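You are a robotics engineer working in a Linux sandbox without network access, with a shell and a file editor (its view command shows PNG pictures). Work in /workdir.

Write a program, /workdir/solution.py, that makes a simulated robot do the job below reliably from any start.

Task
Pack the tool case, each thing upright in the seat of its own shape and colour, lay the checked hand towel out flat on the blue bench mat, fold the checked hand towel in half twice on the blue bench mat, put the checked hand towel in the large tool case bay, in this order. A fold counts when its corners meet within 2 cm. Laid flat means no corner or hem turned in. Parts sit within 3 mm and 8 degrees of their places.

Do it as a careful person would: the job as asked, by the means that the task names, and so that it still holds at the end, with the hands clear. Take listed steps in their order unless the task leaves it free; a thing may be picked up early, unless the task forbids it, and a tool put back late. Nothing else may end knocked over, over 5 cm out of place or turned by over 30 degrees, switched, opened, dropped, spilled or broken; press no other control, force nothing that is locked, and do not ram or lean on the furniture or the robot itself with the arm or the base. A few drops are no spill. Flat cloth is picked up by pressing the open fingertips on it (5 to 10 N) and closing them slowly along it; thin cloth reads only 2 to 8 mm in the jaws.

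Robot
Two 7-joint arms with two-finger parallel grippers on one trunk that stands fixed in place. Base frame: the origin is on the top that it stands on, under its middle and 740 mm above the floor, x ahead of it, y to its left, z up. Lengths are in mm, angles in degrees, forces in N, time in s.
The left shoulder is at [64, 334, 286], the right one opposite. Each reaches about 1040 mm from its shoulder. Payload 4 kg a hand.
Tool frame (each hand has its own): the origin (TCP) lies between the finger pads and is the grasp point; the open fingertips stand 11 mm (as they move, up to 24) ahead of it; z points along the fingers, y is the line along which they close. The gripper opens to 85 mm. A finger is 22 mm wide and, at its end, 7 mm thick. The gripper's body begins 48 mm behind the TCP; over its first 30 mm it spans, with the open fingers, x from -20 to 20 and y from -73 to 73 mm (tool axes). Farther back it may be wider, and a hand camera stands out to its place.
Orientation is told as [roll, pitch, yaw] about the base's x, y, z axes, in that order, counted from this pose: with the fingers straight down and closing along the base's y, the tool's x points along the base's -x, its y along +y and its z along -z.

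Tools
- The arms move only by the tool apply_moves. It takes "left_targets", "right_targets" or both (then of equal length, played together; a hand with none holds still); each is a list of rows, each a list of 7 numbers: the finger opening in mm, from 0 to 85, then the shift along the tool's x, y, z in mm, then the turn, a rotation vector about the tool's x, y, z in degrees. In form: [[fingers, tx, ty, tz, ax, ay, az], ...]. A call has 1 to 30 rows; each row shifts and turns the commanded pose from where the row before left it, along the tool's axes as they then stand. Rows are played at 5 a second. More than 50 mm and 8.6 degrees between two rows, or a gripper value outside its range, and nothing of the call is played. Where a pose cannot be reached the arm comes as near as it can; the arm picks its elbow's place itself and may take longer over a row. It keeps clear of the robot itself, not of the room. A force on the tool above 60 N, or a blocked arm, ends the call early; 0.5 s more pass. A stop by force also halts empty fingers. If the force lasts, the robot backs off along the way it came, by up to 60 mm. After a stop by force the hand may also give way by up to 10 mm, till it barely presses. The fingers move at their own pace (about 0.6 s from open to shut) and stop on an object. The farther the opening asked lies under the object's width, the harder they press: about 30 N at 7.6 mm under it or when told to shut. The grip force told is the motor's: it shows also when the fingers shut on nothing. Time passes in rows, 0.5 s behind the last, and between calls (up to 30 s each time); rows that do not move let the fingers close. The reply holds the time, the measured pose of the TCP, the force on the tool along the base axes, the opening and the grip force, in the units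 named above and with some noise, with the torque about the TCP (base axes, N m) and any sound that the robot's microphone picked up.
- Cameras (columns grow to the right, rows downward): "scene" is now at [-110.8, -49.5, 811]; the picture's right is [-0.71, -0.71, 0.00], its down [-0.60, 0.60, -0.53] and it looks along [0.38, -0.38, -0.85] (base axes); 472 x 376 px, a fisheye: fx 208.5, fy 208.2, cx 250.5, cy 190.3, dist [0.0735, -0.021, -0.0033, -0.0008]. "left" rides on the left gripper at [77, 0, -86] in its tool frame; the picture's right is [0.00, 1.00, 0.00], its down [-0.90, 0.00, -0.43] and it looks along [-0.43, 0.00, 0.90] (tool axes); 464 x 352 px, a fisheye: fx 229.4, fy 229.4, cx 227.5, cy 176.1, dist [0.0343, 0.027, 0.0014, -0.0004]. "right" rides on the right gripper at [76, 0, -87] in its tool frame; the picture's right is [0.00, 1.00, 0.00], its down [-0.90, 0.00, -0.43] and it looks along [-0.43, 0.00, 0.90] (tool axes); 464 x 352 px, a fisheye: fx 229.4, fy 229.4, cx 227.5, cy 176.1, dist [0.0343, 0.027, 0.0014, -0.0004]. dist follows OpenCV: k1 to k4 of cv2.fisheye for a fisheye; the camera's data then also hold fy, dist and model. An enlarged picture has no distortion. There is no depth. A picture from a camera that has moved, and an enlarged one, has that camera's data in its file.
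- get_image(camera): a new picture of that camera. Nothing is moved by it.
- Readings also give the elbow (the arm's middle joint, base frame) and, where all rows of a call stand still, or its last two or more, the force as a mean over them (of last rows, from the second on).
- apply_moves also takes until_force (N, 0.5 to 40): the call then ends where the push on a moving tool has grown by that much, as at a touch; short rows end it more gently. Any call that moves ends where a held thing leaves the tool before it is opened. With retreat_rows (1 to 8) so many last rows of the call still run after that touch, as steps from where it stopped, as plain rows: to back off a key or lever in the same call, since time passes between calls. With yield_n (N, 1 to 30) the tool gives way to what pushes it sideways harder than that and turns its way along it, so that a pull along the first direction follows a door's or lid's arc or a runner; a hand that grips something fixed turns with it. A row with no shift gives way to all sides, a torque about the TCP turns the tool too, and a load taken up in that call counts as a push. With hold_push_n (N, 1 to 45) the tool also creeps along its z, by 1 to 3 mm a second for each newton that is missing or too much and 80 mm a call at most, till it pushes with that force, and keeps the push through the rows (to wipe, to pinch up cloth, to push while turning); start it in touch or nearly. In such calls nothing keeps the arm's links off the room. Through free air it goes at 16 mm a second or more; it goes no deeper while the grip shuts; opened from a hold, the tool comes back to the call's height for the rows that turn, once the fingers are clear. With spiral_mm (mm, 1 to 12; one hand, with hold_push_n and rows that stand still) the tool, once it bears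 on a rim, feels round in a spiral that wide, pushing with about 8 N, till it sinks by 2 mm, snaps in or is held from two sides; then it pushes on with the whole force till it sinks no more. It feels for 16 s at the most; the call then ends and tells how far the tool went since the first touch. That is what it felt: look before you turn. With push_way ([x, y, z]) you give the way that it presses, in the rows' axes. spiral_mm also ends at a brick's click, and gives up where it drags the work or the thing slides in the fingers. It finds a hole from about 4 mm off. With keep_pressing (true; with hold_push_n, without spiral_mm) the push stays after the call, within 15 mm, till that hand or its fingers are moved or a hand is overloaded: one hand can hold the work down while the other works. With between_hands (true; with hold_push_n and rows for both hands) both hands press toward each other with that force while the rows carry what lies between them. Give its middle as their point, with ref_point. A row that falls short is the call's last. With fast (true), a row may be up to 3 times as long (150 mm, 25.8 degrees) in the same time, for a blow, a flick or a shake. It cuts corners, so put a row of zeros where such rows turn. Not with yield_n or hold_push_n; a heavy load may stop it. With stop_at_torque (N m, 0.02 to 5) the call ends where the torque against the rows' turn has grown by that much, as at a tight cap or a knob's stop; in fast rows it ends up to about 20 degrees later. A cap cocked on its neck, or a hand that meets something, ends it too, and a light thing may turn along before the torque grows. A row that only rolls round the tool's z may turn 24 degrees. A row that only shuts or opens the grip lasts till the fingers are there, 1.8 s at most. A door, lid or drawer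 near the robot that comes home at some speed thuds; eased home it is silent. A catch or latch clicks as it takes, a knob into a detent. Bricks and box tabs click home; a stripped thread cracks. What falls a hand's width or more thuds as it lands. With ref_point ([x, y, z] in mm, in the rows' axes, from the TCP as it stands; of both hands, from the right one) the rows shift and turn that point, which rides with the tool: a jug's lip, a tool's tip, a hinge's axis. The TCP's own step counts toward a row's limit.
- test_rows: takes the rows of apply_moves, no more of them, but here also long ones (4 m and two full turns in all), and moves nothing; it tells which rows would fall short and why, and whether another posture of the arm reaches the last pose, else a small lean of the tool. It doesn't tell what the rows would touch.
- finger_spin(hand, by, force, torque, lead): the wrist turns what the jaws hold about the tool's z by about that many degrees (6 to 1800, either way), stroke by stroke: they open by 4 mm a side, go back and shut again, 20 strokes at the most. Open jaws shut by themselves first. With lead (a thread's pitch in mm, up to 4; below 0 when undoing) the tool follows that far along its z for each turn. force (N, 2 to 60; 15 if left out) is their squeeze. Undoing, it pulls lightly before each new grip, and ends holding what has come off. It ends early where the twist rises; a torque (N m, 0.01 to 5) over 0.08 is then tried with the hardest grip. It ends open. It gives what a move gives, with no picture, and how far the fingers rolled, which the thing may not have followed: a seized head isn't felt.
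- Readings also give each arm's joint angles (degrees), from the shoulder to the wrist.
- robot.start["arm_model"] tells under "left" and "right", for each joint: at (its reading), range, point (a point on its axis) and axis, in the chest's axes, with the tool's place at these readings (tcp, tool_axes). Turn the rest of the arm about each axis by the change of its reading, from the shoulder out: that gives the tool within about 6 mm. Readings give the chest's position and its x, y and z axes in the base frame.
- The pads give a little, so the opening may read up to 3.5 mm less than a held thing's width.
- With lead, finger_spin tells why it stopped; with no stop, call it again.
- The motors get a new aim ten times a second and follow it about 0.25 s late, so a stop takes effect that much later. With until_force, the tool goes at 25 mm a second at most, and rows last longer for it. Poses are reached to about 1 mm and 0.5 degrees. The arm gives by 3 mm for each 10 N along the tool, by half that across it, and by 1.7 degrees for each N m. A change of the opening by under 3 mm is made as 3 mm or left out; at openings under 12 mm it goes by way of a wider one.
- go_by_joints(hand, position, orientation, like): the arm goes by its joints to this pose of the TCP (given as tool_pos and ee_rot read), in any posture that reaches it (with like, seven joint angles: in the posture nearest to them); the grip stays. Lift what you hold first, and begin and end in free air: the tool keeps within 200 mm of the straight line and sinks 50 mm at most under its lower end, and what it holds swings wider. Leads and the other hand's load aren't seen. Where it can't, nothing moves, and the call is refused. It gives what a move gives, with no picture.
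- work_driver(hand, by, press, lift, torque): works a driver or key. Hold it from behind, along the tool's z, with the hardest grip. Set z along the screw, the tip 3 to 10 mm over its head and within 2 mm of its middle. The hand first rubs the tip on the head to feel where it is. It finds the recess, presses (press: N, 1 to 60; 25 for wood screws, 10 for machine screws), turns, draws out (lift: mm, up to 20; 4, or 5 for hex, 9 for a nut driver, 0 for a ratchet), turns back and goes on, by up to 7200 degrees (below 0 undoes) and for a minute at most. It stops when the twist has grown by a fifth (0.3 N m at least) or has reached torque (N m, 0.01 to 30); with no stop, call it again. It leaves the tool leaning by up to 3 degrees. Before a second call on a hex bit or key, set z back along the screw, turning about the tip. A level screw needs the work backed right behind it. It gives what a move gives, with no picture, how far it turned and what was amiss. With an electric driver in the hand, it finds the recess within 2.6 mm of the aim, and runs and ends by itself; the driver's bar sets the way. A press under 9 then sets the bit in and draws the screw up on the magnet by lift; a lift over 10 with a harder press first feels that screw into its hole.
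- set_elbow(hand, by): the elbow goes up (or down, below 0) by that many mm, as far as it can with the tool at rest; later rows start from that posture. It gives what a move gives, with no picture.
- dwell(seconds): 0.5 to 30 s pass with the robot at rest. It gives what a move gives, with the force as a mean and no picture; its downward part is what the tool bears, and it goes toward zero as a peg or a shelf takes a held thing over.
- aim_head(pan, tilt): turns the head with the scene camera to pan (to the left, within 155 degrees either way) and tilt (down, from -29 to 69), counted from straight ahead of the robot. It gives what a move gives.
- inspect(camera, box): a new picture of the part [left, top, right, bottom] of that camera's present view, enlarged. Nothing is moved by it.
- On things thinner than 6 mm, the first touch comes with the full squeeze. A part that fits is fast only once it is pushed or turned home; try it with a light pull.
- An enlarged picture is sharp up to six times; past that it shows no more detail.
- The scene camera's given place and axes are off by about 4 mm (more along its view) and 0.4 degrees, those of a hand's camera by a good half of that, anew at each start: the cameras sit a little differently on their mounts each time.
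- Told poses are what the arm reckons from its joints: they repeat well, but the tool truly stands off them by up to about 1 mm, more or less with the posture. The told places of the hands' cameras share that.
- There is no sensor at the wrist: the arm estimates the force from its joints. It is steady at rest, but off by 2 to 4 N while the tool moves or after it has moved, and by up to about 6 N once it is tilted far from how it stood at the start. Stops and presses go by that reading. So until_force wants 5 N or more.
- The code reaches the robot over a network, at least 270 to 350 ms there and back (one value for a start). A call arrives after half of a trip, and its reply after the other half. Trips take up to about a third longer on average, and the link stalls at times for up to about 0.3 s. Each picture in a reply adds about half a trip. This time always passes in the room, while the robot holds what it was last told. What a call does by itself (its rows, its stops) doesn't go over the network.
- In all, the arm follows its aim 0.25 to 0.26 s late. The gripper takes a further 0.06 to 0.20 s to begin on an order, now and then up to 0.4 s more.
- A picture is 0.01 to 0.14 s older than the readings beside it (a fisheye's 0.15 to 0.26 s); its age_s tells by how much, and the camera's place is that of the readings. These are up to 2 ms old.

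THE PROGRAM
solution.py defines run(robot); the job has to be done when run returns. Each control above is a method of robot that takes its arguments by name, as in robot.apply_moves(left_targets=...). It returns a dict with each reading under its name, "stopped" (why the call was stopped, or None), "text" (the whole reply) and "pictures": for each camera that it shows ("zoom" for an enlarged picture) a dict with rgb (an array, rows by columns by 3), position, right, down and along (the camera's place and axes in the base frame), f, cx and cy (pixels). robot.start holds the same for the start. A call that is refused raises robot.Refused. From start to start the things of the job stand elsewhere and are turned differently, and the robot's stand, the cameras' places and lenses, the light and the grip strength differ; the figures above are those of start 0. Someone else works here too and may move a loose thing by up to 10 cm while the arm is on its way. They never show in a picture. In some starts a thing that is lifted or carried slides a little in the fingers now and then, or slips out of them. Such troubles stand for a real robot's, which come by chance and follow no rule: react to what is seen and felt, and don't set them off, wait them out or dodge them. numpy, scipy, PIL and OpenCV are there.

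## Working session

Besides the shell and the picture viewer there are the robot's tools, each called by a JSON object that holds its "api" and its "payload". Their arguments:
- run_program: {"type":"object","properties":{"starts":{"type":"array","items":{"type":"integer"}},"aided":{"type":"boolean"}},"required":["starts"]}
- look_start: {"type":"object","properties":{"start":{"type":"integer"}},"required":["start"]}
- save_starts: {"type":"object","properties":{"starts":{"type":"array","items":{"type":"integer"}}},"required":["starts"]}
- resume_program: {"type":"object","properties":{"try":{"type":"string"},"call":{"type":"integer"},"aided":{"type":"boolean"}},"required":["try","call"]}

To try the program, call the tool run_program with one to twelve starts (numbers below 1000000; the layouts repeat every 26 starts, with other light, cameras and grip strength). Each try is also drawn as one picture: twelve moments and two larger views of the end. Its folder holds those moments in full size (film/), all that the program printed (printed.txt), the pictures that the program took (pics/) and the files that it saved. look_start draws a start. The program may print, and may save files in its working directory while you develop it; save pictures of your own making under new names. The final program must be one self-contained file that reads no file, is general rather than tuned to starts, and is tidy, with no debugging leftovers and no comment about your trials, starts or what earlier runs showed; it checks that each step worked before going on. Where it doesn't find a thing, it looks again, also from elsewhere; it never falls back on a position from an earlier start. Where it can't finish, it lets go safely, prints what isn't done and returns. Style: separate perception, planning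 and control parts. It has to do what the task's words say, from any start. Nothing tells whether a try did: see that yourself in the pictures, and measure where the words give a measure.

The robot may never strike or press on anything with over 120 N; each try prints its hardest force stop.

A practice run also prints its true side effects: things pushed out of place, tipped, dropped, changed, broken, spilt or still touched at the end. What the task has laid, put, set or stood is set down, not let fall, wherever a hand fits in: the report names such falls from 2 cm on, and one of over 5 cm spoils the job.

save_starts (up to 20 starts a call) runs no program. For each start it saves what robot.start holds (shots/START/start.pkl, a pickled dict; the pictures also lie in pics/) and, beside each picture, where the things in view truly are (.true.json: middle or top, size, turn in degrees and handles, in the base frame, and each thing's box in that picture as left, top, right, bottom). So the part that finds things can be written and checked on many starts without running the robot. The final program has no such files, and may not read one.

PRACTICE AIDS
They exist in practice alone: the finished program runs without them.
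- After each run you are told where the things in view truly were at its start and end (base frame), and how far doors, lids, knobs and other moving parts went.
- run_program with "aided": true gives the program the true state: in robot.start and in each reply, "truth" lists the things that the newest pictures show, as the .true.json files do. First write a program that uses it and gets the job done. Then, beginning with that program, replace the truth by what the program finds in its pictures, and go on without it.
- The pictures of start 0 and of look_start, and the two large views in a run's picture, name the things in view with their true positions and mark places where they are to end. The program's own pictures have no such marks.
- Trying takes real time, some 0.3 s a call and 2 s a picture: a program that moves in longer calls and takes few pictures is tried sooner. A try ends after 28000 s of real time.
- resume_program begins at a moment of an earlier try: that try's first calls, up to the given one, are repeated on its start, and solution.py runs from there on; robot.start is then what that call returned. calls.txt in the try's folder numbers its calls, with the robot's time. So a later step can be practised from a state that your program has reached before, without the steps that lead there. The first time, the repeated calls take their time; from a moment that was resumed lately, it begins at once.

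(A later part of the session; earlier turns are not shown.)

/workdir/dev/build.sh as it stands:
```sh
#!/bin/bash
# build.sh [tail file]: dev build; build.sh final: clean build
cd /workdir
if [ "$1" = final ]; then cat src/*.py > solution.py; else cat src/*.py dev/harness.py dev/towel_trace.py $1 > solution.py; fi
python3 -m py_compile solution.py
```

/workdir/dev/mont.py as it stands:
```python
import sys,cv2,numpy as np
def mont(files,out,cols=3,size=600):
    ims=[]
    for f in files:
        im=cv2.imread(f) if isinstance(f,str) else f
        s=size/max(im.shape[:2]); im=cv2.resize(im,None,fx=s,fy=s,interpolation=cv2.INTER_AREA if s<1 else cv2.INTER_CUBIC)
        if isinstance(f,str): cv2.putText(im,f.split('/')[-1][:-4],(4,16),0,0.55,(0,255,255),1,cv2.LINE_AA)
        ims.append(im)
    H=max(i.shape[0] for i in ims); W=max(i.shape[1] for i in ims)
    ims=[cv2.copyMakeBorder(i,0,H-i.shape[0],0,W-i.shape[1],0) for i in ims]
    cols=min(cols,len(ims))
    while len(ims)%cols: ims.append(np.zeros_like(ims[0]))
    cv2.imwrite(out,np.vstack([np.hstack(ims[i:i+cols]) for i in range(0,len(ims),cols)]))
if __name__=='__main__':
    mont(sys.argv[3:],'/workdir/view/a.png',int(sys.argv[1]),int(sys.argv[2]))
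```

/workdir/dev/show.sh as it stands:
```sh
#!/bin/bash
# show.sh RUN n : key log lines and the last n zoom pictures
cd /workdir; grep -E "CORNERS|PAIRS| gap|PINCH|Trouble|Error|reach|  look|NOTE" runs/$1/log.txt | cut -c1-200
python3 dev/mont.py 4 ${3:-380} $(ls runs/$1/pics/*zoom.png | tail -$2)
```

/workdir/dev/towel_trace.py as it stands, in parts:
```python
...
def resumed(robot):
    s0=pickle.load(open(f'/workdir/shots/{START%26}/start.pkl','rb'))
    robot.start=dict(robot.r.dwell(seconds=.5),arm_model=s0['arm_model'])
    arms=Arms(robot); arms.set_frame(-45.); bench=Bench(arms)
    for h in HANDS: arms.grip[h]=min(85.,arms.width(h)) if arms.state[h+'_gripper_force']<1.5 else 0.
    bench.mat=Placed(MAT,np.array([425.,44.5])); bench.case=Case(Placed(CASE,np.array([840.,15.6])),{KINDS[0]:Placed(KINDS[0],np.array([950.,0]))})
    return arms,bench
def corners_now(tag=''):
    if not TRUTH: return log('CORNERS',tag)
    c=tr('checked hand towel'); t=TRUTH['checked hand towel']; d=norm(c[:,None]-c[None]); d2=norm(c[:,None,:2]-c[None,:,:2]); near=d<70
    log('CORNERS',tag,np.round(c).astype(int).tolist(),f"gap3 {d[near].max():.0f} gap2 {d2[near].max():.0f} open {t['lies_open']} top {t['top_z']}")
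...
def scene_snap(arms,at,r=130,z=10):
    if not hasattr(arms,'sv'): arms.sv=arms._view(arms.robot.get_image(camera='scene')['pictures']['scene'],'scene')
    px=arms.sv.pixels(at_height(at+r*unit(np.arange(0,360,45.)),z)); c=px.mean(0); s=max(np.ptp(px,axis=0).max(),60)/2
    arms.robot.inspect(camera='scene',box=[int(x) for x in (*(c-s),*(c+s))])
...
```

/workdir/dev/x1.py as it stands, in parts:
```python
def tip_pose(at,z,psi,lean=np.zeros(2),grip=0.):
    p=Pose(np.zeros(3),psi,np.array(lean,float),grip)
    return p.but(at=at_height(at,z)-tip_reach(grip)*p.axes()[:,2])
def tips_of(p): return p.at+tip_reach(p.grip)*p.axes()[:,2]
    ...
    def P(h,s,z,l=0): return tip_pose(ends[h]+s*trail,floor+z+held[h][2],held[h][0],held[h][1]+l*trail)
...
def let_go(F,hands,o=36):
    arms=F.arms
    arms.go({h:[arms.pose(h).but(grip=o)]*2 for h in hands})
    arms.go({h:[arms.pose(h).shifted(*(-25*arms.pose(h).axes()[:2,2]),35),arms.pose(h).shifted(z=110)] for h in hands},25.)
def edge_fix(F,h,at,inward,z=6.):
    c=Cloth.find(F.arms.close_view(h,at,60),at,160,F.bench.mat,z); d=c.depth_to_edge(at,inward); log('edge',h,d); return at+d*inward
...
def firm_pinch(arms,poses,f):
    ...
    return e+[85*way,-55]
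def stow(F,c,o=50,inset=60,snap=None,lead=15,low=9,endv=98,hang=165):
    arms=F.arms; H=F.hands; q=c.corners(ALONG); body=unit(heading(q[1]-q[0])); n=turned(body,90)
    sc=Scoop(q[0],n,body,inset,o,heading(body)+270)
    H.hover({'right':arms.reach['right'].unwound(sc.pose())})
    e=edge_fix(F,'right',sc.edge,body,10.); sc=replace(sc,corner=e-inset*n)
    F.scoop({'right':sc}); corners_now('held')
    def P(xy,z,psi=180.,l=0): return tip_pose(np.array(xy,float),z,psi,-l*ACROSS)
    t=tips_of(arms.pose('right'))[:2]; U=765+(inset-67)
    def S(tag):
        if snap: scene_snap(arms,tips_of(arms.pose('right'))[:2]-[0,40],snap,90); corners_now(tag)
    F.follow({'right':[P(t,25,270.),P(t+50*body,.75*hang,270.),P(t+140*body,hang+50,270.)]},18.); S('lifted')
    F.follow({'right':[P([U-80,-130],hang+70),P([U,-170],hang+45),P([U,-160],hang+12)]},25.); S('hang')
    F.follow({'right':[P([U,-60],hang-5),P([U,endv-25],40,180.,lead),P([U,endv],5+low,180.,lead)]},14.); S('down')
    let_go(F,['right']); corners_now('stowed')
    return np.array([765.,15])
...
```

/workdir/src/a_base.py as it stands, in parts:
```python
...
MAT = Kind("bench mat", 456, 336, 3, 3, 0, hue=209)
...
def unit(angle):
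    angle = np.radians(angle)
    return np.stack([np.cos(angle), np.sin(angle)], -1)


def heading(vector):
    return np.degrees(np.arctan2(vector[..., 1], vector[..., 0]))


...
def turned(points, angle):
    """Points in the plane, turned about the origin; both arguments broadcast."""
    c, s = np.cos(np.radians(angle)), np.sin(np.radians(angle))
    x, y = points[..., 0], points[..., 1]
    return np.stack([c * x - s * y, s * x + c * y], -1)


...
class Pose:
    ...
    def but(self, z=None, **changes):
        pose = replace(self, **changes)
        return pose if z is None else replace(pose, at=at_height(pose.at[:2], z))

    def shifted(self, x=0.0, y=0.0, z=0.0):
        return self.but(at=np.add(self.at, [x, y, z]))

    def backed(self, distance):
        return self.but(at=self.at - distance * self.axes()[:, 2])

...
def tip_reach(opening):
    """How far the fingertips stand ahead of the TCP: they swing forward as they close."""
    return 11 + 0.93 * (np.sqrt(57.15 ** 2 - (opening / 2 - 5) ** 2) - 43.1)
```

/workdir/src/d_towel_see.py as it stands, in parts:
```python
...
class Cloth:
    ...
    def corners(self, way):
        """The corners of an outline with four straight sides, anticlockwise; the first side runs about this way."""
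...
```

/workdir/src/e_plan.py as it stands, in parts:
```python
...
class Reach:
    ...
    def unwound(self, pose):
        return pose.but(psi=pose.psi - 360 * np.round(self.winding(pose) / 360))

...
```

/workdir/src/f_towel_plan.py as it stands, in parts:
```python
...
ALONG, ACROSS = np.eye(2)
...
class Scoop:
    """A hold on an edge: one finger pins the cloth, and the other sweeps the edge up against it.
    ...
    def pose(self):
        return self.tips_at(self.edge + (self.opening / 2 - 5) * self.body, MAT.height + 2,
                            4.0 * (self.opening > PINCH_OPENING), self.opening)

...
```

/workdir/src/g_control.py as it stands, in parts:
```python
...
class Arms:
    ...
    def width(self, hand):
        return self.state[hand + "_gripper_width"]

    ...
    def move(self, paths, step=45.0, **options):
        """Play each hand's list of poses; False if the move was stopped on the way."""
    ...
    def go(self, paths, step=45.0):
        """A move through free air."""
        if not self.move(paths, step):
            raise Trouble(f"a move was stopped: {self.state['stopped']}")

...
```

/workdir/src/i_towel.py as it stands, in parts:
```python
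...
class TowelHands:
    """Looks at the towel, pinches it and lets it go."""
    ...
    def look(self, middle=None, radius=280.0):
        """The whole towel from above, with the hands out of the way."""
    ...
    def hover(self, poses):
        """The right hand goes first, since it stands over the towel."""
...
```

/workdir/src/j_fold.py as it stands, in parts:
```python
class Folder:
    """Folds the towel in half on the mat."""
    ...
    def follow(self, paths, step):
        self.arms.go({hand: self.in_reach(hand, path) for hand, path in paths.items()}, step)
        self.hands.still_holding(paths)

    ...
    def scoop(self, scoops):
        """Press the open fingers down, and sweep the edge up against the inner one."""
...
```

{"api": "resume_program", "payload": {"try": "087_start7", "call": 201, "aided": true}}

```text
start 7: the program ran to its end; ended at 442 s after 28 calls; force stops 0; side effects: none; picture: runs/088_start7/film.png
truly, at the start (base frame, mm): solder reel middle [269.0, -480.0, 15.0], turned -136.0 degrees; signal finder middle [169.0, -443.0, 17.0], turned 62.0 degrees; flux tin middle [335.0, -571.0, 11.0], turned 112.0 degrees; aerial splitter middle [393.0, -614.0, 14.0], turned 162.0 degrees; fuse carton middle [249.0, -544.0, 12.0], turned 48.0 degrees; tape roll middle [420.0, -700.0, 10.0], turned -11.0 degrees; meter battery middle [503.0, -800.0, 9.0], turned 165.0 degrees; power adaptor middle [588.0, -827.0, 23.0], turned 51.0 degrees; checked hand towel middle [713.0, -225.0, 22.0], its own corners [[693.0, -289.0, 1.0], [576.0, -203.0, 2.0], [685.0, -142.0, 8.0], [827.0, -214.0, 1.0]], 27% lying open; blue bench mat top [332.0, -269.0, 3.0], turned -45.0 degrees; large tool case bay top [552.0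, -530.0, 5.0], turned -45.0 degrees; tool case middle [605.0, -583.0, 18.0], turned -45.0 degrees
truly, at the end (base frame, mm): solder reel middle [269.0, -480.0, 15.0], turned -136.0 degrees; signal finder middle [169.0, -443.0, 17.0], turned 62.0 degrees; flux tin middle [335.0, -571.0, 11.0], turned 112.0 degrees; aerial splitter middle [393.0, -614.0, 14.0], turned 162.0 degrees; fuse carton middle [249.0, -544.0, 12.0], turned 48.0 degrees; tape roll middle [420.0, -700.0, 10.0], turned -11.0 degrees; meter battery middle [503.0, -800.0, 9.0], turned 165.0 degrees; power adaptor middle [588.0, -827.0, 23.0], turned 51.0 degrees; checked hand towel middle [563.0, -526.0, 12.0], its own corners [[450.0, -561.0, 7.0], [459.0, -575.0, 7.0], [461.0, -577.0, 12.0], [460.0, -544.0, 7.0]], 25% lying open; blue bench mat top [332.0, -269.0, 3.0], turned -45.0 degrees; large tool case bay top [552.0, -530.0, 5.0], turned -45.0 degrees; tool case middle [605.0, -583.0, 18.0], turned -45.0 degrees
```

```bash
cd /workdir; dev/show.sh 088_start7 4 380
```

```text
[398|190|c6]   look spread 0.26 flat False rect [332.  133.6 203.2 140.6   3.2]
[415|219|c14] PINCHED [(4.1, 28.0)] [(4.1, 28.0)]
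[415|219|c14] CORNERS held [[426, 78, 4], [436, 80, 4], [437, 79, 6], [431, 75, 7]] gap3 11 gap2 11 open 0.22 top 42.0
[420|242|c17] CORNERS lifted [[412, 85, 35], [411, 97, 35], [429, 107, 34], [436, 81, 60]] gap3 39 gap2 30 open 0.07 top 243.0
[426|263|c19] CORNERS hang [[716, -179, 3], [730, -173, 1], [737, -177, 1], [709, -185, 25]] gap3 38 gap2 30 open 0.07 top 207.0
[433|284|c21] CORNERS down [[715, -78, 8], [731, -82, 7], [734, -82, 12], [711, -59, 8]] gap3 33 gap2 33 open 0.23 top 44.0
[438|294|c23] CORNERS stowed [[715, -78, 7], [731, -82, 7], [734, -82, 12], [710, -59, 7]] gap3 33 gap2 33 open 0.25 top 39.0
[441|297|c27]   look spread 0.22 flat False rect [771.8  25.  199.6 133.8 -81.9]
[441|297|c27] CORNERS end3 [[715, -78, 7], [731, -82, 7], [734, -82, 12], [710, -59, 7]] gap3 33 gap2 33 open 0.25 top 39.0
```

View /workdir/view/a.png

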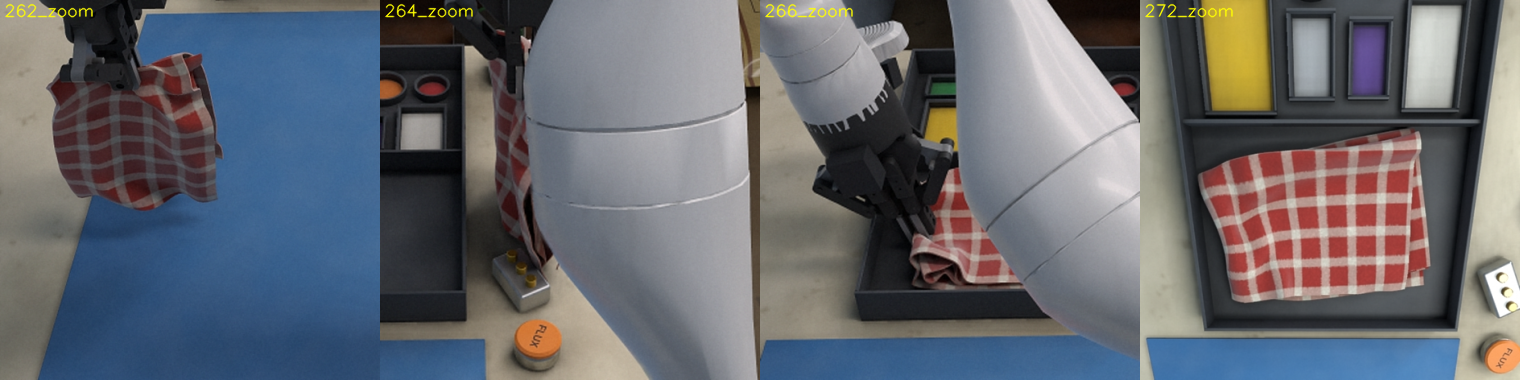

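```bash
cd /workdir; cat > dev/t_.py <<'E'
def dev(robot):
    arms,bench=resumed(robot); H=TowelHands(bench); F=Folder(H)
    c=H.look(np.array([335.,135]),140)
    c=H.look(stow(F,c,snap=150,o=72,inset=56,hang=160,endv=70,low=12),140); corners_now('end3')
E
sed -i "s/    F.scoop({'right':sc}); corners_now('held')/    F.scoop({'right':sc}); corners_now('held'); scene_snap(arms,sc.edge+30*body,80,10)/" dev/xm.py
cat dev/xm.py dev/t_.py > dev/x1.py; dev/build.sh dev/x1.py
```

```text
(no output)
```

{"api": "resume_program", "payload": {"try": "087_start7", "call": 201, "aided": true}}

```text
start 7: the program ran to its end; ended at 441 s after 29 calls; force stops 0; side effects: none; picture: runs/089_start7/film.png
truly, at the start (base frame, mm): solder reel middle [269.0, -480.0, 15.0], turned -136.0 degrees; signal finder middle [169.0, -443.0, 17.0], turned 62.0 degrees; flux tin middle [335.0, -571.0, 11.0], turned 112.0 degrees; aerial splitter middle [393.0, -614.0, 14.0], turned 162.0 degrees; fuse carton middle [249.0, -544.0, 12.0], turned 48.0 degrees; tape roll middle [420.0, -700.0, 10.0], turned -11.0 degrees; meter battery middle [503.0, -800.0, 9.0], turned 165.0 degrees; power adaptor middle [588.0, -827.0, 23.0], turned 51.0 degrees; checked hand towel middle [713.0, -225.0, 22.0], its own corners [[693.0, -289.0, 1.0], [576.0, -203.0, 2.0], [685.0, -142.0, 8.0], [827.0, -214.0, 1.0]], 27% lying open; blue bench mat top [332.0, -269.0, 3.0], turned -45.0 degrees; large tool case bay top [552.0, -530.0, 5.0], turned -45.0 degrees; tool case middle [605.0, -583.0, 18.0], turned -45.0 degrees
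truly, at the end (base frame, mm): solder reel middle [269.0, -480.0, 15.0], turned -136.0 degrees; signal finder middle [169.0, -443.0, 17.0], turned 62.0 degrees; flux tin middle [335.0, -571.0, 11.0], turned 112.0 degrees; aerial splitter middle [393.0, -614.0, 14.0], turned 162.0 degrees; fuse carton middle [249.0, -544.0, 12.0], turned 48.0 degrees; tape roll middle [420.0, -700.0, 10.0], turned -11.0 degrees; meter battery middle [503.0, -800.0, 9.0], turned 165.0 degrees; power adaptor middle [588.0, -827.0, 23.0], turned 51.0 degrees; checked hand towel middle [557.0, -520.0, 9.0], its own corners [[441.0, -539.0, 6.0], [442.0, -534.0, 7.0], [444.0, -533.0, 9.0], [451.0, -522.0, 10.0]], 26% lying open; blue bench mat top [332.0, -269.0, 3.0], turned -45.0 degrees; large tool case bay top [552.0, -530.0, 5.0], turned -45.0 degrees; tool case middle [605.0, -583.0, 18.0], turned -45.0 degrees
```

```bash
cd /workdir; dev/show.sh 089_start7 6 340; grep -E "\|c(9|1[0-4])\]" runs/089_start7/log.txt | grep -vE "view|CORN|NOTE" | sed -E 's/ (e|j)\[[^]]*\]//g' | cut -c1-160
```

```text
[398|7|c6]   look spread 0.26 flat False rect [332.  133.6 203.2 140.6   3.2]
[416|50|c14] PINCHED [(10.9, 23.9)] [(10.9, 23.9)]
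[416|50|c14] CORNERS held [[428, 76, 4], [437, 76, 4], [438, 75, 6], [433, 71, 7]] gap3 11 gap2 11 open 0.21 top 41.0
[421|77|c18] CORNERS lifted [[425, 64, 59], [431, 62, 64], [449, 66, 67], [460, 67, 82]] gap3 42 gap2 35 open 0.08 top 242.0
[426|100|c20] CORNERS hang [[703, -143, 20], [697, -144, 26], [697, -169, 29], [698, -182, 45]] gap3 46 gap2 39 open 0.07 top 205.0
[433|128|c22] CORNERS down [[693, -69, 6], [690, -65, 7], [692, -62, 9], [688, -50, 10]] gap3 20 gap2 20 open 0.22 top 52.0
[437|141|c24] CORNERS stowed [[693, -69, 6], [690, -65, 7], [691, -63, 9], [688, -50, 10]] gap3 20 gap2 20 open 0.26 top 25.0
[440|145|c28]   look spread 0.24 flat False rect [766.   23.4 199.5 135.3  84.5]
[440|145|c28] CORNERS end3 [[693, -69, 6], [690, -65, 7], [691, -63, 9], [688, -50, 10]] gap3 20 gap2 20 open 0.26 top 25.0
[404|12|c9] edge right 5.5
[406|14|c10] scoop<stow r [267.6 116.7  42.6 273.2   4.    0.1  72. ] w72.8 gf0.0 F[ 1.5 -0.4 -1. ] el22 
[408|17|c11] scoop<stow r [266.8 116.   20.4 272.8   3.8   0.1  72. ] w73.1 gf1.8 F[ 1.9 -1.6  4.7] el45 
[410|21|c12] scoop<stow r [266.1 116.3  19.2 272.9   3.3   0.3  72. ] w74.8 gf4.7 F[-0.5 -1.6 10.6] el45 
[414|41|c13] scoop<stow r [295.9 119.1  29.4 273.3   4.3   0.6   0. ] w11.6 gf26.2 F[-2.8  0.6  9.9] el34 
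[416|50|c14] scoop<stow r [296.  118.2  30.4 273.2   4.2   0.4   0. ] w10.9 gf23.9 F[-1.   0.4  3.7] el33 
[416|50|c14] PINCHED [(10.9, 23.9)] [(10.9, 23.9)]
```

View /workdir/view/a.png

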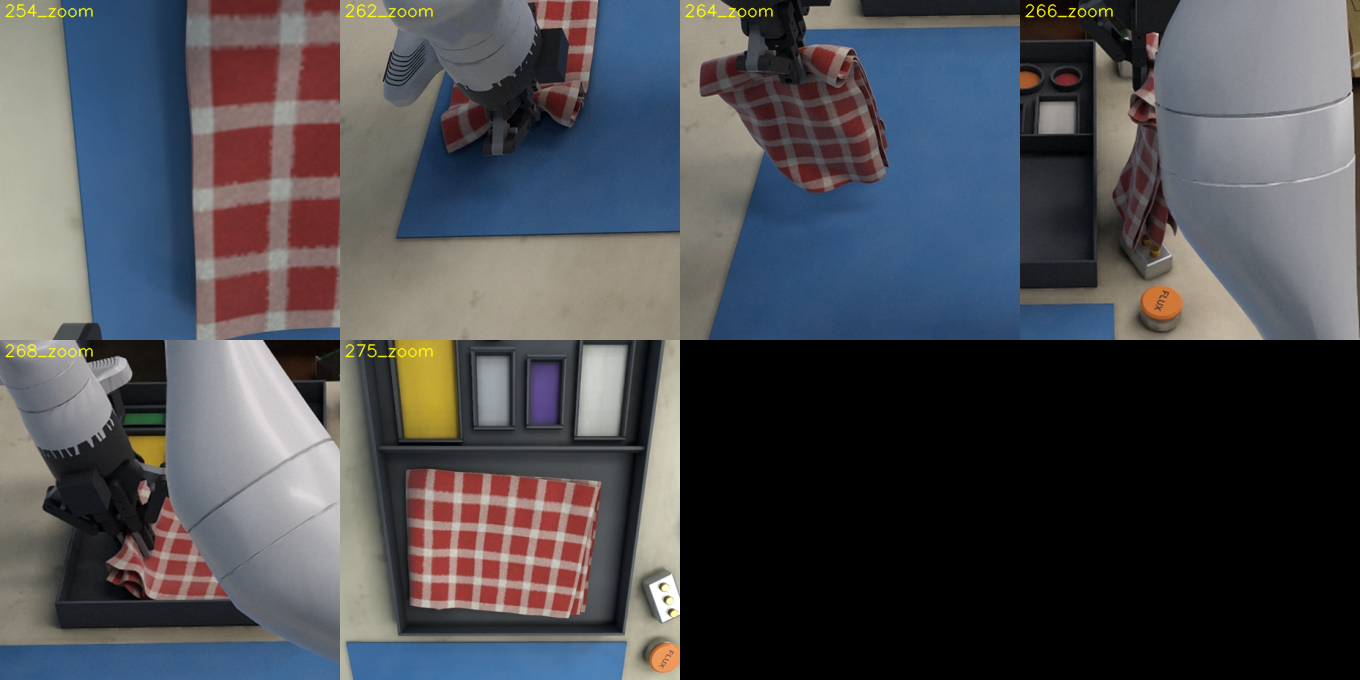

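```bash
cd /workdir; python3 - <<'E'
s=open('dev/xm.py').read()
s=s.replace("endv=98,hang=165):","endv=70,hang=160,back=45):")
s=s.replace("P(t+50*body,.75*hang,270.),P(t+140*body,hang+50,270.)","P(t+50*body,.75*hang,270.),P(t+140*body,hang+50,270.)")
s=s.replace("[P([U-80,-130],hang+70),P([U,-170],hang+45),P([U,-160],hang+12)]","[P([U-80,-130],hang+70,180.,-back/2),P([U,-160],hang+50,180.,-back),P([U,-145],hang+22,180.,-back)]")
s=s.replace("[P([U,-60],hang-5),P([U,endv-25],40,180.,lead),","[P([U,-60],hang,180.,-back),P([U,endv-25],45,180.,-back/4),")
open('dev/xm.py','w').write(s)
E
cat > dev/t_.py <<'E'
def dev(robot):
    arms,bench=resumed(robot); H=TowelHands(bench); F=Folder(H)
    c=H.look(np.array([335.,135]),140)
    c=H.look(stow(F,c,snap=150,o=72,inset=56,hang=160,endv=60,low=12),140); corners_now('end3')
E
cat dev/xm.py dev/t_.py > dev/x1.py; dev/build.sh dev/x1.py
```

```text
(no output)
```

{"api": "resume_program", "payload": {"try": "087_start7", "call": 201, "aided": true}}

```text
start 7: the program ran to its end; ended at 444 s after 30 calls; force stops 0; side effects: none; picture: runs/090_start7/film.png
truly, at the start (base frame, mm): solder reel middle [269.0, -480.0, 15.0], turned -136.0 degrees; signal finder middle [169.0, -443.0, 17.0], turned 62.0 degrees; flux tin middle [335.0, -571.0, 11.0], turned 112.0 degrees; aerial splitter middle [393.0, -614.0, 14.0], turned 162.0 degrees; fuse carton middle [249.0, -544.0, 12.0], turned 48.0 degrees; tape roll middle [420.0, -700.0, 10.0], turned -11.0 degrees; meter battery middle [503.0, -800.0, 9.0], turned 165.0 degrees; power adaptor middle [588.0, -827.0, 23.0], turned 51.0 degrees; checked hand towel middle [713.0, -225.0, 22.0], its own corners [[693.0, -289.0, 1.0], [576.0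, -203.0, 2.0], [685.0, -142.0, 8.0], [827.0, -214.0, 1.0]], 27% lying open; blue bench mat top [332.0, -269.0, 3.0], turned -45.0 degrees; large tool case bay top [552.0, -530.0, 5.0], turned -45.0 degrees; tool case middle [605.0, -583.0, 18.0], turned -45.0 degrees
truly, at the end (base frame, mm): solder reel middle [269.0, -480.0, 15.0], turned -136.0 degrees; signal finder middle [169.0, -443.0, 17.0], turned 62.0 degrees; flux tin middle [335.0, -571.0, 11.0], turned 112.0 degrees; aerial splitter middle [393.0, -614.0, 14.0], turned 162.0 degrees; fuse carton middle [249.0, -544.0, 12.0], turned 48.0 degrees; tape roll middle [420.0, -700.0, 10.0], turned -11.0 degrees; meter battery middle [503.0, -800.0, 9.0], turned 165.0 degrees; power adaptor middle [588.0, -827.0, 23.0], turned 51.0 degrees; checked hand towel middle [555.0, -523.0, 11.0], its own corners [[465.0, -512.0, 7.0], [467.0, -519.0, 6.0], [446.0, -525.0, 19.0], [446.0, -521.0, 20.0]], 26% lying open; blue bench mat top [332.0, -269.0, 3.0], turned -45.0 degrees; large tool case bay top [552.0, -530.0, 5.0], turned -45.0 degrees; tool case middle [605.0, -583.0, 18.0], turned -45.0 degrees
```

```bash
cd /workdir; dev/show.sh 090_start7 4 340
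```

```text
[398|7|c6]   look spread 0.26 flat False rect [332.  133.6 203.2 140.6   3.2]
[416|43|c14] PINCHED [(11.6, 23.7)] [(11.6, 23.7)]
[416|43|c14] CORNERS held [[430, 78, 4], [440, 79, 4], [441, 78, 6], [434, 74, 7]] gap3 11 gap2 11 open 0.21 top 43.0
[422|70|c18] CORNERS lifted [[436, 64, 58], [441, 64, 61], [458, 68, 64], [466, 66, 83]] gap3 39 gap2 30 open 0.08 top 242.0
[428|93|c20] CORNERS hang [[694, -113, 39], [696, -122, 38], [706, -139, 38], [706, -158, 49]] gap3 47 gap2 46 open 0.1 top 215.0
[434|123|c22] CORNERS down [[691, -33, 7], [697, -37, 6], [687, -56, 19], [683, -54, 20]] gap3 26 gap2 23 open 0.2 top 52.0
[438|136|c24] CORNERS stowed [[691, -33, 7], [697, -37, 6], [687, -56, 19], [684, -53, 20]] gap3 26 gap2 23 open 0.26 top 31.0
[443|141|c29]   look spread 0.23 flat False rect [766.7  21.2 191.4 137.4  82.7]
[443|141|c29] CORNERS end3 [[691, -33, 7], [697, -37, 6], [687, -56, 19], [684, -53, 20]] gap3 26 gap2 23 open 0.26 top 31.0
```

View /workdir/view/a.png

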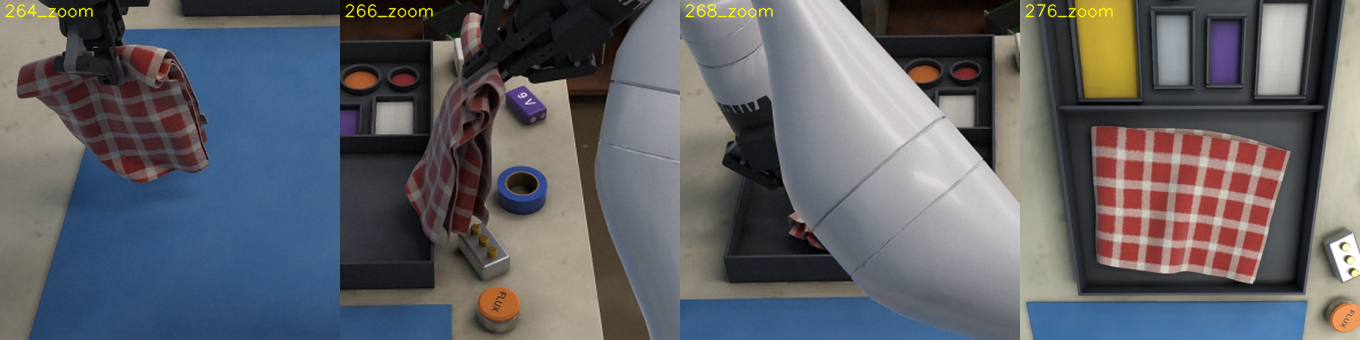

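```bash
cd /workdir; python3 - <<'E'
s=open('dev/xm.py').read()
s=s.replace("[P([U-80,-130],hang+70,180.,-back/2),P([U,-160],hang+50,180.,-back),P([U,-145],hang+22,180.,-back)]","[P([U-80,-130],hang+80,180.,-back/2),P([U,-200],hang+60,180.,-back),P([U,-195],hang+28,180.,-back)]")
s=s.replace("[P([U,-60],hang,180.,-back),P([U,endv-25],45,180.,-back/4),","[P([U,-100],hang+4,180.,-back),P([U,-20],80,180.,-back*.6),P([U,endv-28],28,180.,0),")
open('dev/xm.py','w').write(s)
E
cat > dev/t_.py <<'E'
def dev(robot):
    arms,bench=resumed(robot); H=TowelHands(bench); F=Folder(H)
    c=H.look(np.array([335.,135]),140)
    c=H.look(stow(F,c,snap=150,o=72,inset=56,hang=145,endv=62,low=12),140); corners_now('end3')
E
cat dev/xm.py dev/t_.py > dev/x1.py; dev/build.sh dev/x1.py
```

```text
(no output)
```

{"api": "resume_program", "payload": {"try": "087_start7", "call": 201, "aided": true}}

```text
start 7: the program ran to its end; ended at 443 s after 30 calls; force stops 0; side effects: none; picture: runs/091_start7/film.png
truly, at the start (base frame, mm): solder reel middle [269.0, -480.0, 15.0], turned -136.0 degrees; signal finder middle [169.0, -443.0, 17.0], turned 62.0 degrees; flux tin middle [335.0, -571.0, 11.0], turned 112.0 degrees; aerial splitter middle [393.0, -614.0, 14.0], turned 162.0 degrees; fuse carton middle [249.0, -544.0, 12.0], turned 48.0 degrees; tape roll middle [420.0, -700.0, 10.0], turned -11.0 degrees; meter battery middle [503.0, -800.0, 9.0], turned 165.0 degrees; power adaptor middle [588.0, -827.0, 23.0], turned 51.0 degrees; checked hand towel middle [713.0, -225.0, 22.0], its own corners [[693.0, -289.0, 1.0], [576.0, -203.0, 2.0], [685.0, -142.0, 8.0], [827.0, -214.0, 1.0]], 27% lying open; blue bench mat top [332.0, -269.0, 3.0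], turned -45.0 degrees; large tool case bay top [552.0, -530.0, 5.0], turned -45.0 degrees; tool case middle [605.0, -583.0, 18.0], turned -45.0 degrees
truly, at the end (base frame, mm): solder reel middle [269.0, -480.0, 15.0], turned -136.0 degrees; signal finder middle [169.0, -443.0, 17.0], turned 62.0 degrees; flux tin middle [335.0, -571.0, 11.0], turned 112.0 degrees; aerial splitter middle [393.0, -614.0, 14.0], turned 162.0 degrees; fuse carton middle [249.0, -544.0, 12.0], turned 48.0 degrees; tape roll middle [420.0, -700.0, 10.0], turned -11.0 degrees; meter battery middle [503.0, -800.0, 9.0], turned 165.0 degrees; power adaptor middle [588.0, -827.0, 23.0], turned 51.0 degrees; checked hand towel middle [545.0, -526.0, 10.0], its own corners [[425.0, -548.0, 7.0], [427.0, -542.0, 7.0], [438.0, -554.0, 12.0], [447.0, -545.0, 14.0]], 26% lying open; blue bench mat top [332.0, -269.0, 3.0], turned -45.0 degrees; large tool case bay top [552.0, -530.0, 5.0], turned -45.0 degrees; tool case middle [605.0, -583.0, 18.0], turned -45.0 degrees
```

```bash
cd /workdir; dev/show.sh 091_start7 3 300
```

```text
[398|5|c6]   look spread 0.26 flat False rect [332.  133.6 203.2 140.6   3.2]
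[416|43|c14] PINCHED [(8.2, 15.2)] [(8.2, 15.2)]
[416|43|c14] CORNERS held [[424, 76, 4], [433, 76, 4], [435, 74, 6], [430, 71, 7]] gap3 12 gap2 11 open 0.2 top 42.0
[421|63|c18] CORNERS lifted [[439, 73, 39], [438, 62, 47], [455, 75, 51], [462, 77, 66]] gap3 35 gap2 28 open 0.06 top 229.0
[427|86|c20] CORNERS hang [[700, -173, 23], [694, -182, 26], [711, -191, 27], [712, -202, 38]] gap3 35 gap2 31 open 0.09 top 205.0
[433|112|c22] CORNERS down [[688, -87, 7], [685, -81, 7], [701, -82, 12], [701, -69, 14]] gap3 23 gap2 22 open 0.22 top 51.0
[437|122|c24] CORNERS stowed [[688, -87, 7], [685, -81, 7], [701, -82, 12], [701, -69, 14]] gap3 23 gap2 22 open 0.26 top 32.0
[443|127|c29]   look spread 0.26 flat False rect [761.8  11.5 199.1 151.1  89. ]
[443|127|c29] CORNERS end3 [[688, -87, 7], [685, -81, 7], [701, -82, 12], [701, -69, 14]] gap3 23 gap2 22 open 0.26 top 32.0
```

View /workdir/view/a.png

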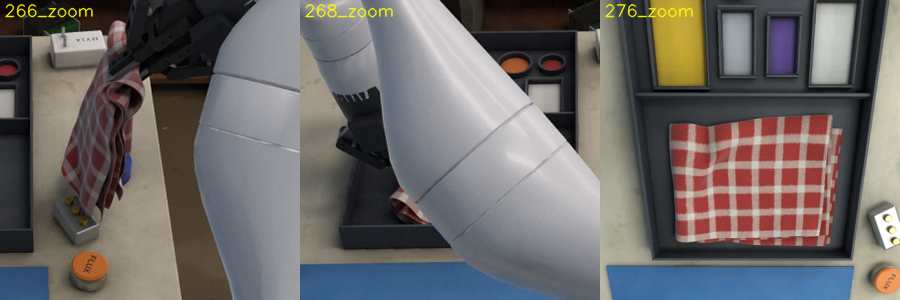

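```bash
cd /workdir; cat >> dev/xm.py <<'E'
def stow2(F,c,o=72,inset=50,snap=None,lead=15,low=14,endv=-28,hang=148,rel=40):
    arms=F.arms; H=F.hands; q=c.corners(ALONG); body=unit(heading(q[0]-q[1])); n=turned(body,-90)
    sc=Scoop(q[1],n,body,inset,o,heading(body)%360+90)
    H.hover({'right':arms.reach['right'].unwound(sc.pose())})
    e=edge_fix(F,'right',sc.edge,body,8.); sc=replace(sc,corner=e-inset*n)
    F.scoop({'right':sc}); corners_now('held'); scene_snap(arms,sc.edge+30*body,80,10)
    def P(xy,z,psi=180.,l=0): return tip_pose(np.array(xy,float),z,psi,l*ACROSS)
    t=tips_of(arms.pose('right'))[:2]; U=765+(inset-67)
    def S(tag):
        if snap: scene_snap(arms,tips_of(arms.pose('right'))[:2]+[0,20],snap,70); corners_now(tag)
    F.follow({'right':[P(t,25,270.),P(t+50*body,.75*hang,270.),P(t+100*body,hang+60,270.)]},18.); S('lifted')
    F.follow({'right':[P([U-120,200],hang+70),P([U,215],hang+50),P([U,210],hang+25)]},25.)
    F.follow({'right':[P([U,135],hang+4),P([U,52],80),P([U,endv+28],30,180.,lead/2),P([U,endv],5+low,180.,lead)]},14.); S('down')
    let_go(F,['right'],rel); corners_now('stowed')
    return np.array([765.,15])
E
cat > dev/t_.py <<'E'
def dev(robot):
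    arms,bench=resumed(robot); H=TowelHands(bench); F=Folder(H)
    c=H.look(np.array([335.,135]),140)
    c=H.look(stow2(F,c,snap=120),140); corners_now('end3')
E
cat dev/xm.py dev/t_.py > dev/x1.py; dev/build.sh dev/x1.py
```

```text
(no output)
```

{"api": "resume_program", "payload": {"try": "087_start7", "call": 201, "aided": true}}

```text
start 7: the program ran to its end; ended at 441 s after 28 calls; force stops 0; side effects: none; picture: runs/092_start7/film.png
truly, at the start (base frame, mm): solder reel middle [269.0, -480.0, 15.0], turned -136.0 degrees; signal finder middle [169.0, -443.0, 17.0], turned 62.0 degrees; flux tin middle [335.0, -571.0, 11.0], turned 112.0 degrees; aerial splitter middle [393.0, -614.0, 14.0], turned 162.0 degrees; fuse carton middle [249.0, -544.0, 12.0], turned 48.0 degrees; tape roll middle [420.0, -700.0, 10.0], turned -11.0 degrees; meter battery middle [503.0, -800.0, 9.0], turned 165.0 degrees; power adaptor middle [588.0, -827.0, 23.0], turned 51.0 degrees; checked hand towel middle [713.0, -225.0, 22.0], its own corners [[693.0, -289.0, 1.0], [576.0, -203.0, 2.0], [685.0, -142.0, 8.0], [827.0, -214.0, 1.0]], 27% lying open; blue bench mat top [332.0, -269.0, 3.0], turned -45.0 degrees; large tool case bay top [552.0, -530.0, 5.0], turned -45.0 degrees; tool case middle [605.0, -583.0, 18.0], turned -45.0 degrees
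truly, at the end (base frame, mm): solder reel middle [269.0, -480.0, 15.0], turned -136.0 degrees; signal finder middle [169.0, -443.0, 17.0], turned 62.0 degrees; flux tin middle [335.0, -571.0, 11.0], turned 112.0 degrees; aerial splitter middle [393.0, -614.0, 14.0], turned 162.0 degrees; fuse carton middle [249.0, -544.0, 12.0], turned 48.0 degrees; tape roll middle [420.0, -700.0, 10.0], turned -11.0 degrees; meter battery middle [503.0, -800.0, 9.0], turned 165.0 degrees; power adaptor middle [588.0, -827.0, 23.0], turned 51.0 degrees; checked hand towel middle [552.0, -527.0, 14.0], its own corners [[459.0, -537.0, 6.0], [458.0, -543.0, 6.0], [455.0, -547.0, 6.0], [447.0, -542.0, 22.0]], 23% lying open; blue bench mat top [332.0, -269.0, 3.0], turned -45.0 degrees; large tool case bay top [552.0, -530.0, 5.0], turned -45.0 degrees; tool case middle [605.0, -583.0, 18.0], turned -45.0 degrees
```

```bash
cd /workdir; dev/show.sh 092_start7 4 340
```

```text
[398|6|c6]   look spread 0.26 flat False rect [332.  133.6 203.2 140.6   3.2]
[416|43|c14] PINCHED [(9.2, 26.6)] [(9.2, 26.6)]
[416|43|c14] CORNERS held [[396, 76, 11], [387, 76, 19], [398, 88, 12], [400, 79, 20]] gap3 17 gap2 16 open 0.21 top 41.0
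[421|64|c18] CORNERS lifted [[291, 67, 207], [283, 69, 219], [296, 81, 213], [297, 71, 222]] gap3 18 gap2 17 open 0.08 top 239.0
[432|106|c21] CORNERS down [[700, -41, 15], [706, -37, 31], [712, -46, 21], [701, -45, 29]] gap3 18 gap2 13 open 0.21 top 56.0
[436|116|c23] CORNERS stowed [[704, -55, 6], [708, -60, 6], [709, -65, 6], [699, -67, 22]] gap3 21 gap2 13 open 0.23 top 41.0
[440|120|c27]   look spread 0.21 flat False rect [768.9  19.3 192.2 135.3  88.2]
[440|120|c27] CORNERS end3 [[704, -55, 6], [708, -60, 6], [709, -65, 6], [699, -67, 22]] gap3 21 gap2 13 open 0.23 top 41.0
```

View /workdir/view/a.png

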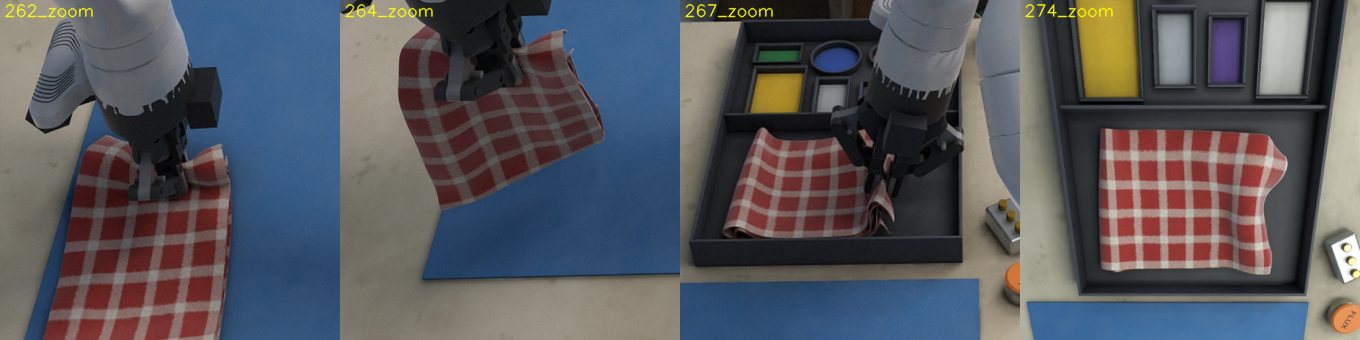

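```bash
cd /workdir; cat >> dev/xm.py <<'E'
def unpinch(arms,h,o,f):
    p=arms.pose(h); arms.move({h:[p.shifted(z=-14)]},4.,until_force=8); p=arms.pose(h)
    arms.move({h:[p]*3},hold_push_n=f,keep_pressing=True); p=arms.pose(h); w=max(arms.width(h),12)
    arms.move({h:[p.backed(tip_reach(g)-tip_reach(w)).but(grip=g) for g in [*np.linspace(w+4,o,int((o-w)/4)),o]]},hold_push_n=f)
    arms.go({h:[arms.pose(h).shifted(z=100)]},20.)
def stow3(F,c,o=72,inset=50,snap=None,f=26,margin=16,endv=-30,hang=125,ro=72,rf=18):
    arms=F.arms; H=F.hands; q=c.corners(ALONG); body=unit(heading(q[0]-q[1])); n=turned(body,-90)
    R=lambda e:arms.reach['right'].unwound(tip_pose(e+(margin+o/2)*body,MAT.height+6,heading(body)+90,np.zeros(2),o))
    e=q[1]+inset*n; H.hover({'right':R(e)})
    e=edge_fix(F,'right',e,body,8.)
    firm_pinch(arms,{'right':R(e)},f); corners_now('held'); scene_snap(arms,e+30*body,80,10)
    def P(xy,z,psi=180.,l=0): return tip_pose(np.array(xy,float),z,psi,l*ACROSS)
    t=tips_of(arms.pose('right'))[:2]; U=765+(inset-67)
    def S(tag):
        if snap: scene_snap(arms,tips_of(arms.pose('right'))[:2]+[0,20],snap,70); corners_now(tag)
    F.follow({'right':[P(t,25,270.),P(t+40*body,.75*hang,270.),P(t+80*body,hang+60,270.)]},18.); S('lifted')
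    F.follow({'right':[P([U-120,200],hang+70),P([U,215],hang+50),P([U,210],hang+25)]},25.)
    F.follow({'right':[P([U,135],hang+4),P([U,52],75),P([U,endv+28],28),P([U,endv],18)]},14.); S('down')
    unpinch(arms,'right',ro,rf); corners_now('stowed')
    return np.array([765.,15])
E
cat > dev/t_.py <<'E'
def dev(robot):
    arms,bench=resumed(robot); H=TowelHands(bench); F=Folder(H)
    c=H.look(np.array([335.,135]),140)
    c=H.look(stow3(F,c,snap=120),140); corners_now('end3')
E
cat dev/xm.py dev/t_.py > dev/x1.py; dev/build.sh dev/x1.py
```

```text
(no output)
```

{"api": "resume_program", "payload": {"try": "087_start7", "call": 201, "aided": true}}

```text
start 7: the program ran to its end; ended at 452 s after 30 calls; force stops 0; side effects: none; picture: runs/093_start7/film.png
truly, at the start (base frame, mm): solder reel middle [269.0, -480.0, 15.0], turned -136.0 degrees; signal finder middle [169.0, -443.0, 17.0], turned 62.0 degrees; flux tin middle [335.0, -571.0, 11.0], turned 112.0 degrees; aerial splitter middle [393.0, -614.0, 14.0], turned 162.0 degrees; fuse carton middle [249.0, -544.0, 12.0], turned 48.0 degrees; tape roll middle [420.0, -700.0, 10.0], turned -11.0 degrees; meter battery middle [503.0, -800.0, 9.0], turned 165.0 degrees; power adaptor middle [588.0, -827.0, 23.0], turned 51.0 degrees; checked hand towel middle [713.0, -225.0, 22.0], its own corners [[693.0, -289.0, 1.0], [576.0, -203.0, 2.0], [685.0, -142.0, 8.0], [827.0, -214.0, 1.0]], 27% lying open; blue bench mat top [332.0, -269.0, 3.0], turned -45.0 degrees; large tool case bay top [552.0, -530.0, 5.0], turned -45.0 degrees; tool case middle [605.0, -583.0, 18.0], turned -45.0 degrees
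truly, at the end (base frame, mm): signal finder middle [169.0, -443.0, 17.0], turned 62.0 degrees; flux tin middle [335.0, -571.0, 11.0], turned 112.0 degrees; aerial splitter middle [393.0, -614.0, 14.0], turned 162.0 degrees; fuse carton middle [249.0, -544.0, 12.0], turned 48.0 degrees; tape roll middle [420.0, -700.0, 10.0], turned -11.0 degrees; meter battery middle [503.0, -800.0, 9.0], turned 165.0 degrees; power adaptor middle [588.0, -827.0, 23.0], turned 51.0 degrees; checked hand towel middle [550.0, -530.0, 14.0], its own corners [[491.0, -509.0, 7.0], [494.0, -509.0, 6.0], [480.0, -520.0, 6.0], [462.0, -532.0, 6.0]], 21% lying open; blue bench mat top [332.0, -269.0, 3.0], turned -45.0 degrees; large tool case bay top [552.0, -530.0, 5.0], turned -45.0 degrees; tool case middle [605.0, -583.0, 18.0], turned -45.0 degrees
```

```bash
cd /workdir; dev/show.sh 093_start7 4 340
```

```text
[398|6|c6]   look spread 0.26 flat False rect [332.  133.6 203.2 140.6   3.2]
[415|48|c13] NOTE closed [(13.9, array([ 2.2, -1.5, 26.3]))]
[417|57|c14] PINCHED [(12.2, 26.2)]
[417|57|c14] CORNERS held [[402, 77, 4], [412, 78, 6], [414, 77, 8], [412, 74, 9]] gap3 12 gap2 11 open 0.2 top 43.0
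[422|77|c18] CORNERS lifted [[304, 75, 158], [306, 74, 149], [322, 73, 157], [320, 66, 167]] gap3 24 gap2 19 open 0.08 top 213.0
[433|115|c21] CORNERS down [[709, -11, 8], [709, -7, 6], [708, -21, 6], [702, -45, 8]] gap3 38 gap2 38 open 0.19 top 53.0
[447|165|c25] CORNERS stowed [[707, -13, 7], [709, -11, 6], [707, -28, 6], [703, -49, 6]] gap3 39 gap2 39 open 0.21 top 41.0
[451|169|c29]   look spread 0.18 flat False rect [768.4  16.5 154.1 135.6  89.5]
[451|169|c29] CORNERS end3 [[707, -13, 7], [709, -11, 6], [707, -28, 6], [703, -49, 6]] gap3 39 gap2 39 open 0.21 top 41.0
```

View /workdir/view/a.png

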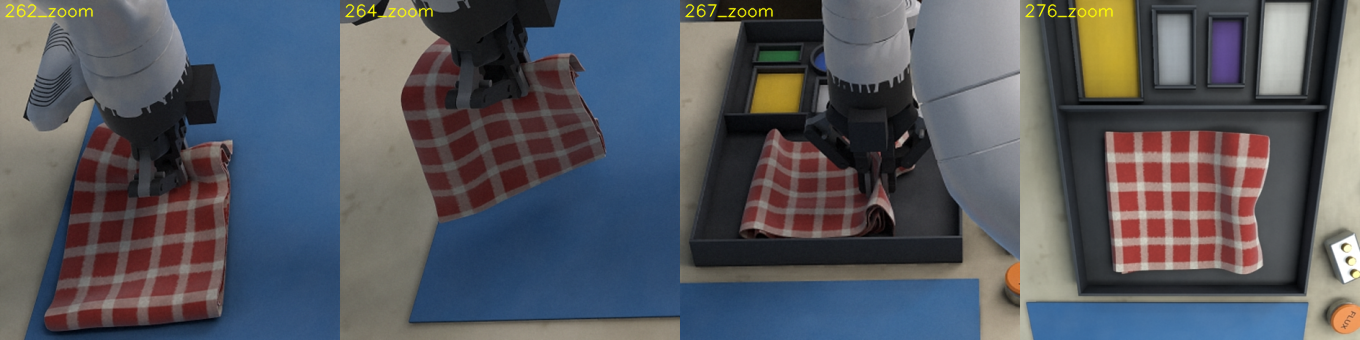

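```bash
cd /workdir; cat > dev/t_.py <<'E'
def dev(robot):
    arms,bench=resumed(robot); H=TowelHands(bench); F=Folder(H)
    c=H.look(np.array([335.,135]),140)
    c=H.look(stow(F,c,snap=150,o=74,inset=28,hang=145,endv=66,low=12,back=40),140); corners_now('end3')
E
cat dev/xm.py dev/t_.py > dev/x1.py; dev/build.sh dev/x1.py
```

```text
(no output)
```

{"api": "resume_program", "payload": {"try": "087_start7", "call": 201, "aided": true}}

```text
start 7: the program ran to its end; ended at 443 s after 30 calls; force stops 0; side effects: none; picture: runs/094_start7/film.png
truly, at the start (base frame, mm): solder reel middle [269.0, -480.0, 15.0], turned -136.0 degrees; signal finder middle [169.0, -443.0, 17.0], turned 62.0 degrees; flux tin middle [335.0, -571.0, 11.0], turned 112.0 degrees; aerial splitter middle [393.0, -614.0, 14.0], turned 162.0 degrees; fuse carton middle [249.0, -544.0, 12.0], turned 48.0 degrees; tape roll middle [420.0, -700.0, 10.0], turned -11.0 degrees; meter battery middle [503.0, -800.0, 9.0], turned 165.0 degrees; power adaptor middle [588.0, -827.0, 23.0], turned 51.0 degrees; checked hand towel middle [713.0, -225.0, 22.0], its own corners [[693.0, -289.0, 1.0], [576.0, -203.0, 2.0], [685.0, -142.0, 8.0], [827.0, -214.0, 1.0]], 27% lying open; blue bench mat top [332.0, -269.0, 3.0], turned -45.0 degrees; large tool case bay top [552.0, -530.0, 5.0], turned -45.0 degrees; tool case middle [605.0, -583.0, 18.0], turned -45.0 degrees
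truly, at the end (base frame, mm): solder reel middle [269.0, -480.0, 15.0], turned -136.0 degrees; signal finder middle [169.0, -443.0, 17.0], turned 62.0 degrees; flux tin middle [335.0, -571.0, 11.0], turned 112.0 degrees; aerial splitter middle [393.0, -614.0, 14.0], turned 162.0 degrees; fuse carton middle [249.0, -544.0, 12.0], turned 48.0 degrees; tape roll middle [420.0, -700.0, 10.0], turned -11.0 degrees; meter battery middle [503.0, -800.0, 9.0], turned 165.0 degrees; power adaptor middle [588.0, -827.0, 23.0], turned 51.0 degrees; checked hand towel middle [535.0, -522.0, 12.0], its own corners [[428.0, -532.0, 29.0], [426.0, -536.0, 28.0], [426.0, -538.0, 25.0], [455.0, -547.0, 11.0]], 24% lying open; blue bench mat top [332.0, -269.0, 3.0], turned -45.0 degrees; large tool case bay top [552.0, -530.0, 5.0], turned -45.0 degrees; tool case middle [605.0, -583.0, 18.0], turned -45.0 degrees
```

```bash
cd /workdir; dev/show.sh 094_start7 4 300
```

```text
[398|6|c6]   look spread 0.26 flat False rect [332.  133.6 203.2 140.6   3.2]
[416|48|c14] PINCHED [(15.6, 26.6)] [(15.6, 26.6)]
[416|48|c14] CORNERS held [[430, 78, 4], [440, 78, 5], [441, 77, 6], [436, 72, 7]] gap3 11 gap2 11 open 0.22 top 41.0
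[421|70|c18] CORNERS lifted [[445, 42, 44], [451, 44, 47], [467, 55, 46], [484, 69, 70]] gap3 54 gap2 47 open 0.09 top 226.0
[426|94|c20] CORNERS hang [[672, -182, 23], [670, -194, 25], [684, -211, 25], [698, -233, 47]] gap3 62 gap2 57 open 0.1 top 200.0
[432|130|c22] CORNERS down [[679, -74, 29], [680, -77, 29], [682, -79, 26], [709, -65, 12]] gap3 36 gap2 31 open 0.22 top 50.0
[437|148|c24] CORNERS stowed [[679, -74, 29], [680, -78, 28], [682, -79, 25], [709, -65, 11]] gap3 36 gap2 31 open 0.24 top 43.0
[442|153|c29]   look spread 0.23 flat False rect [747.1   7.3 201.3 135.9  80.1]
[442|153|c29] CORNERS end3 [[679, -74, 29], [680, -78, 28], [682, -79, 25], [709, -65, 11]] gap3 36 gap2 31 open 0.24 top 43.0
```

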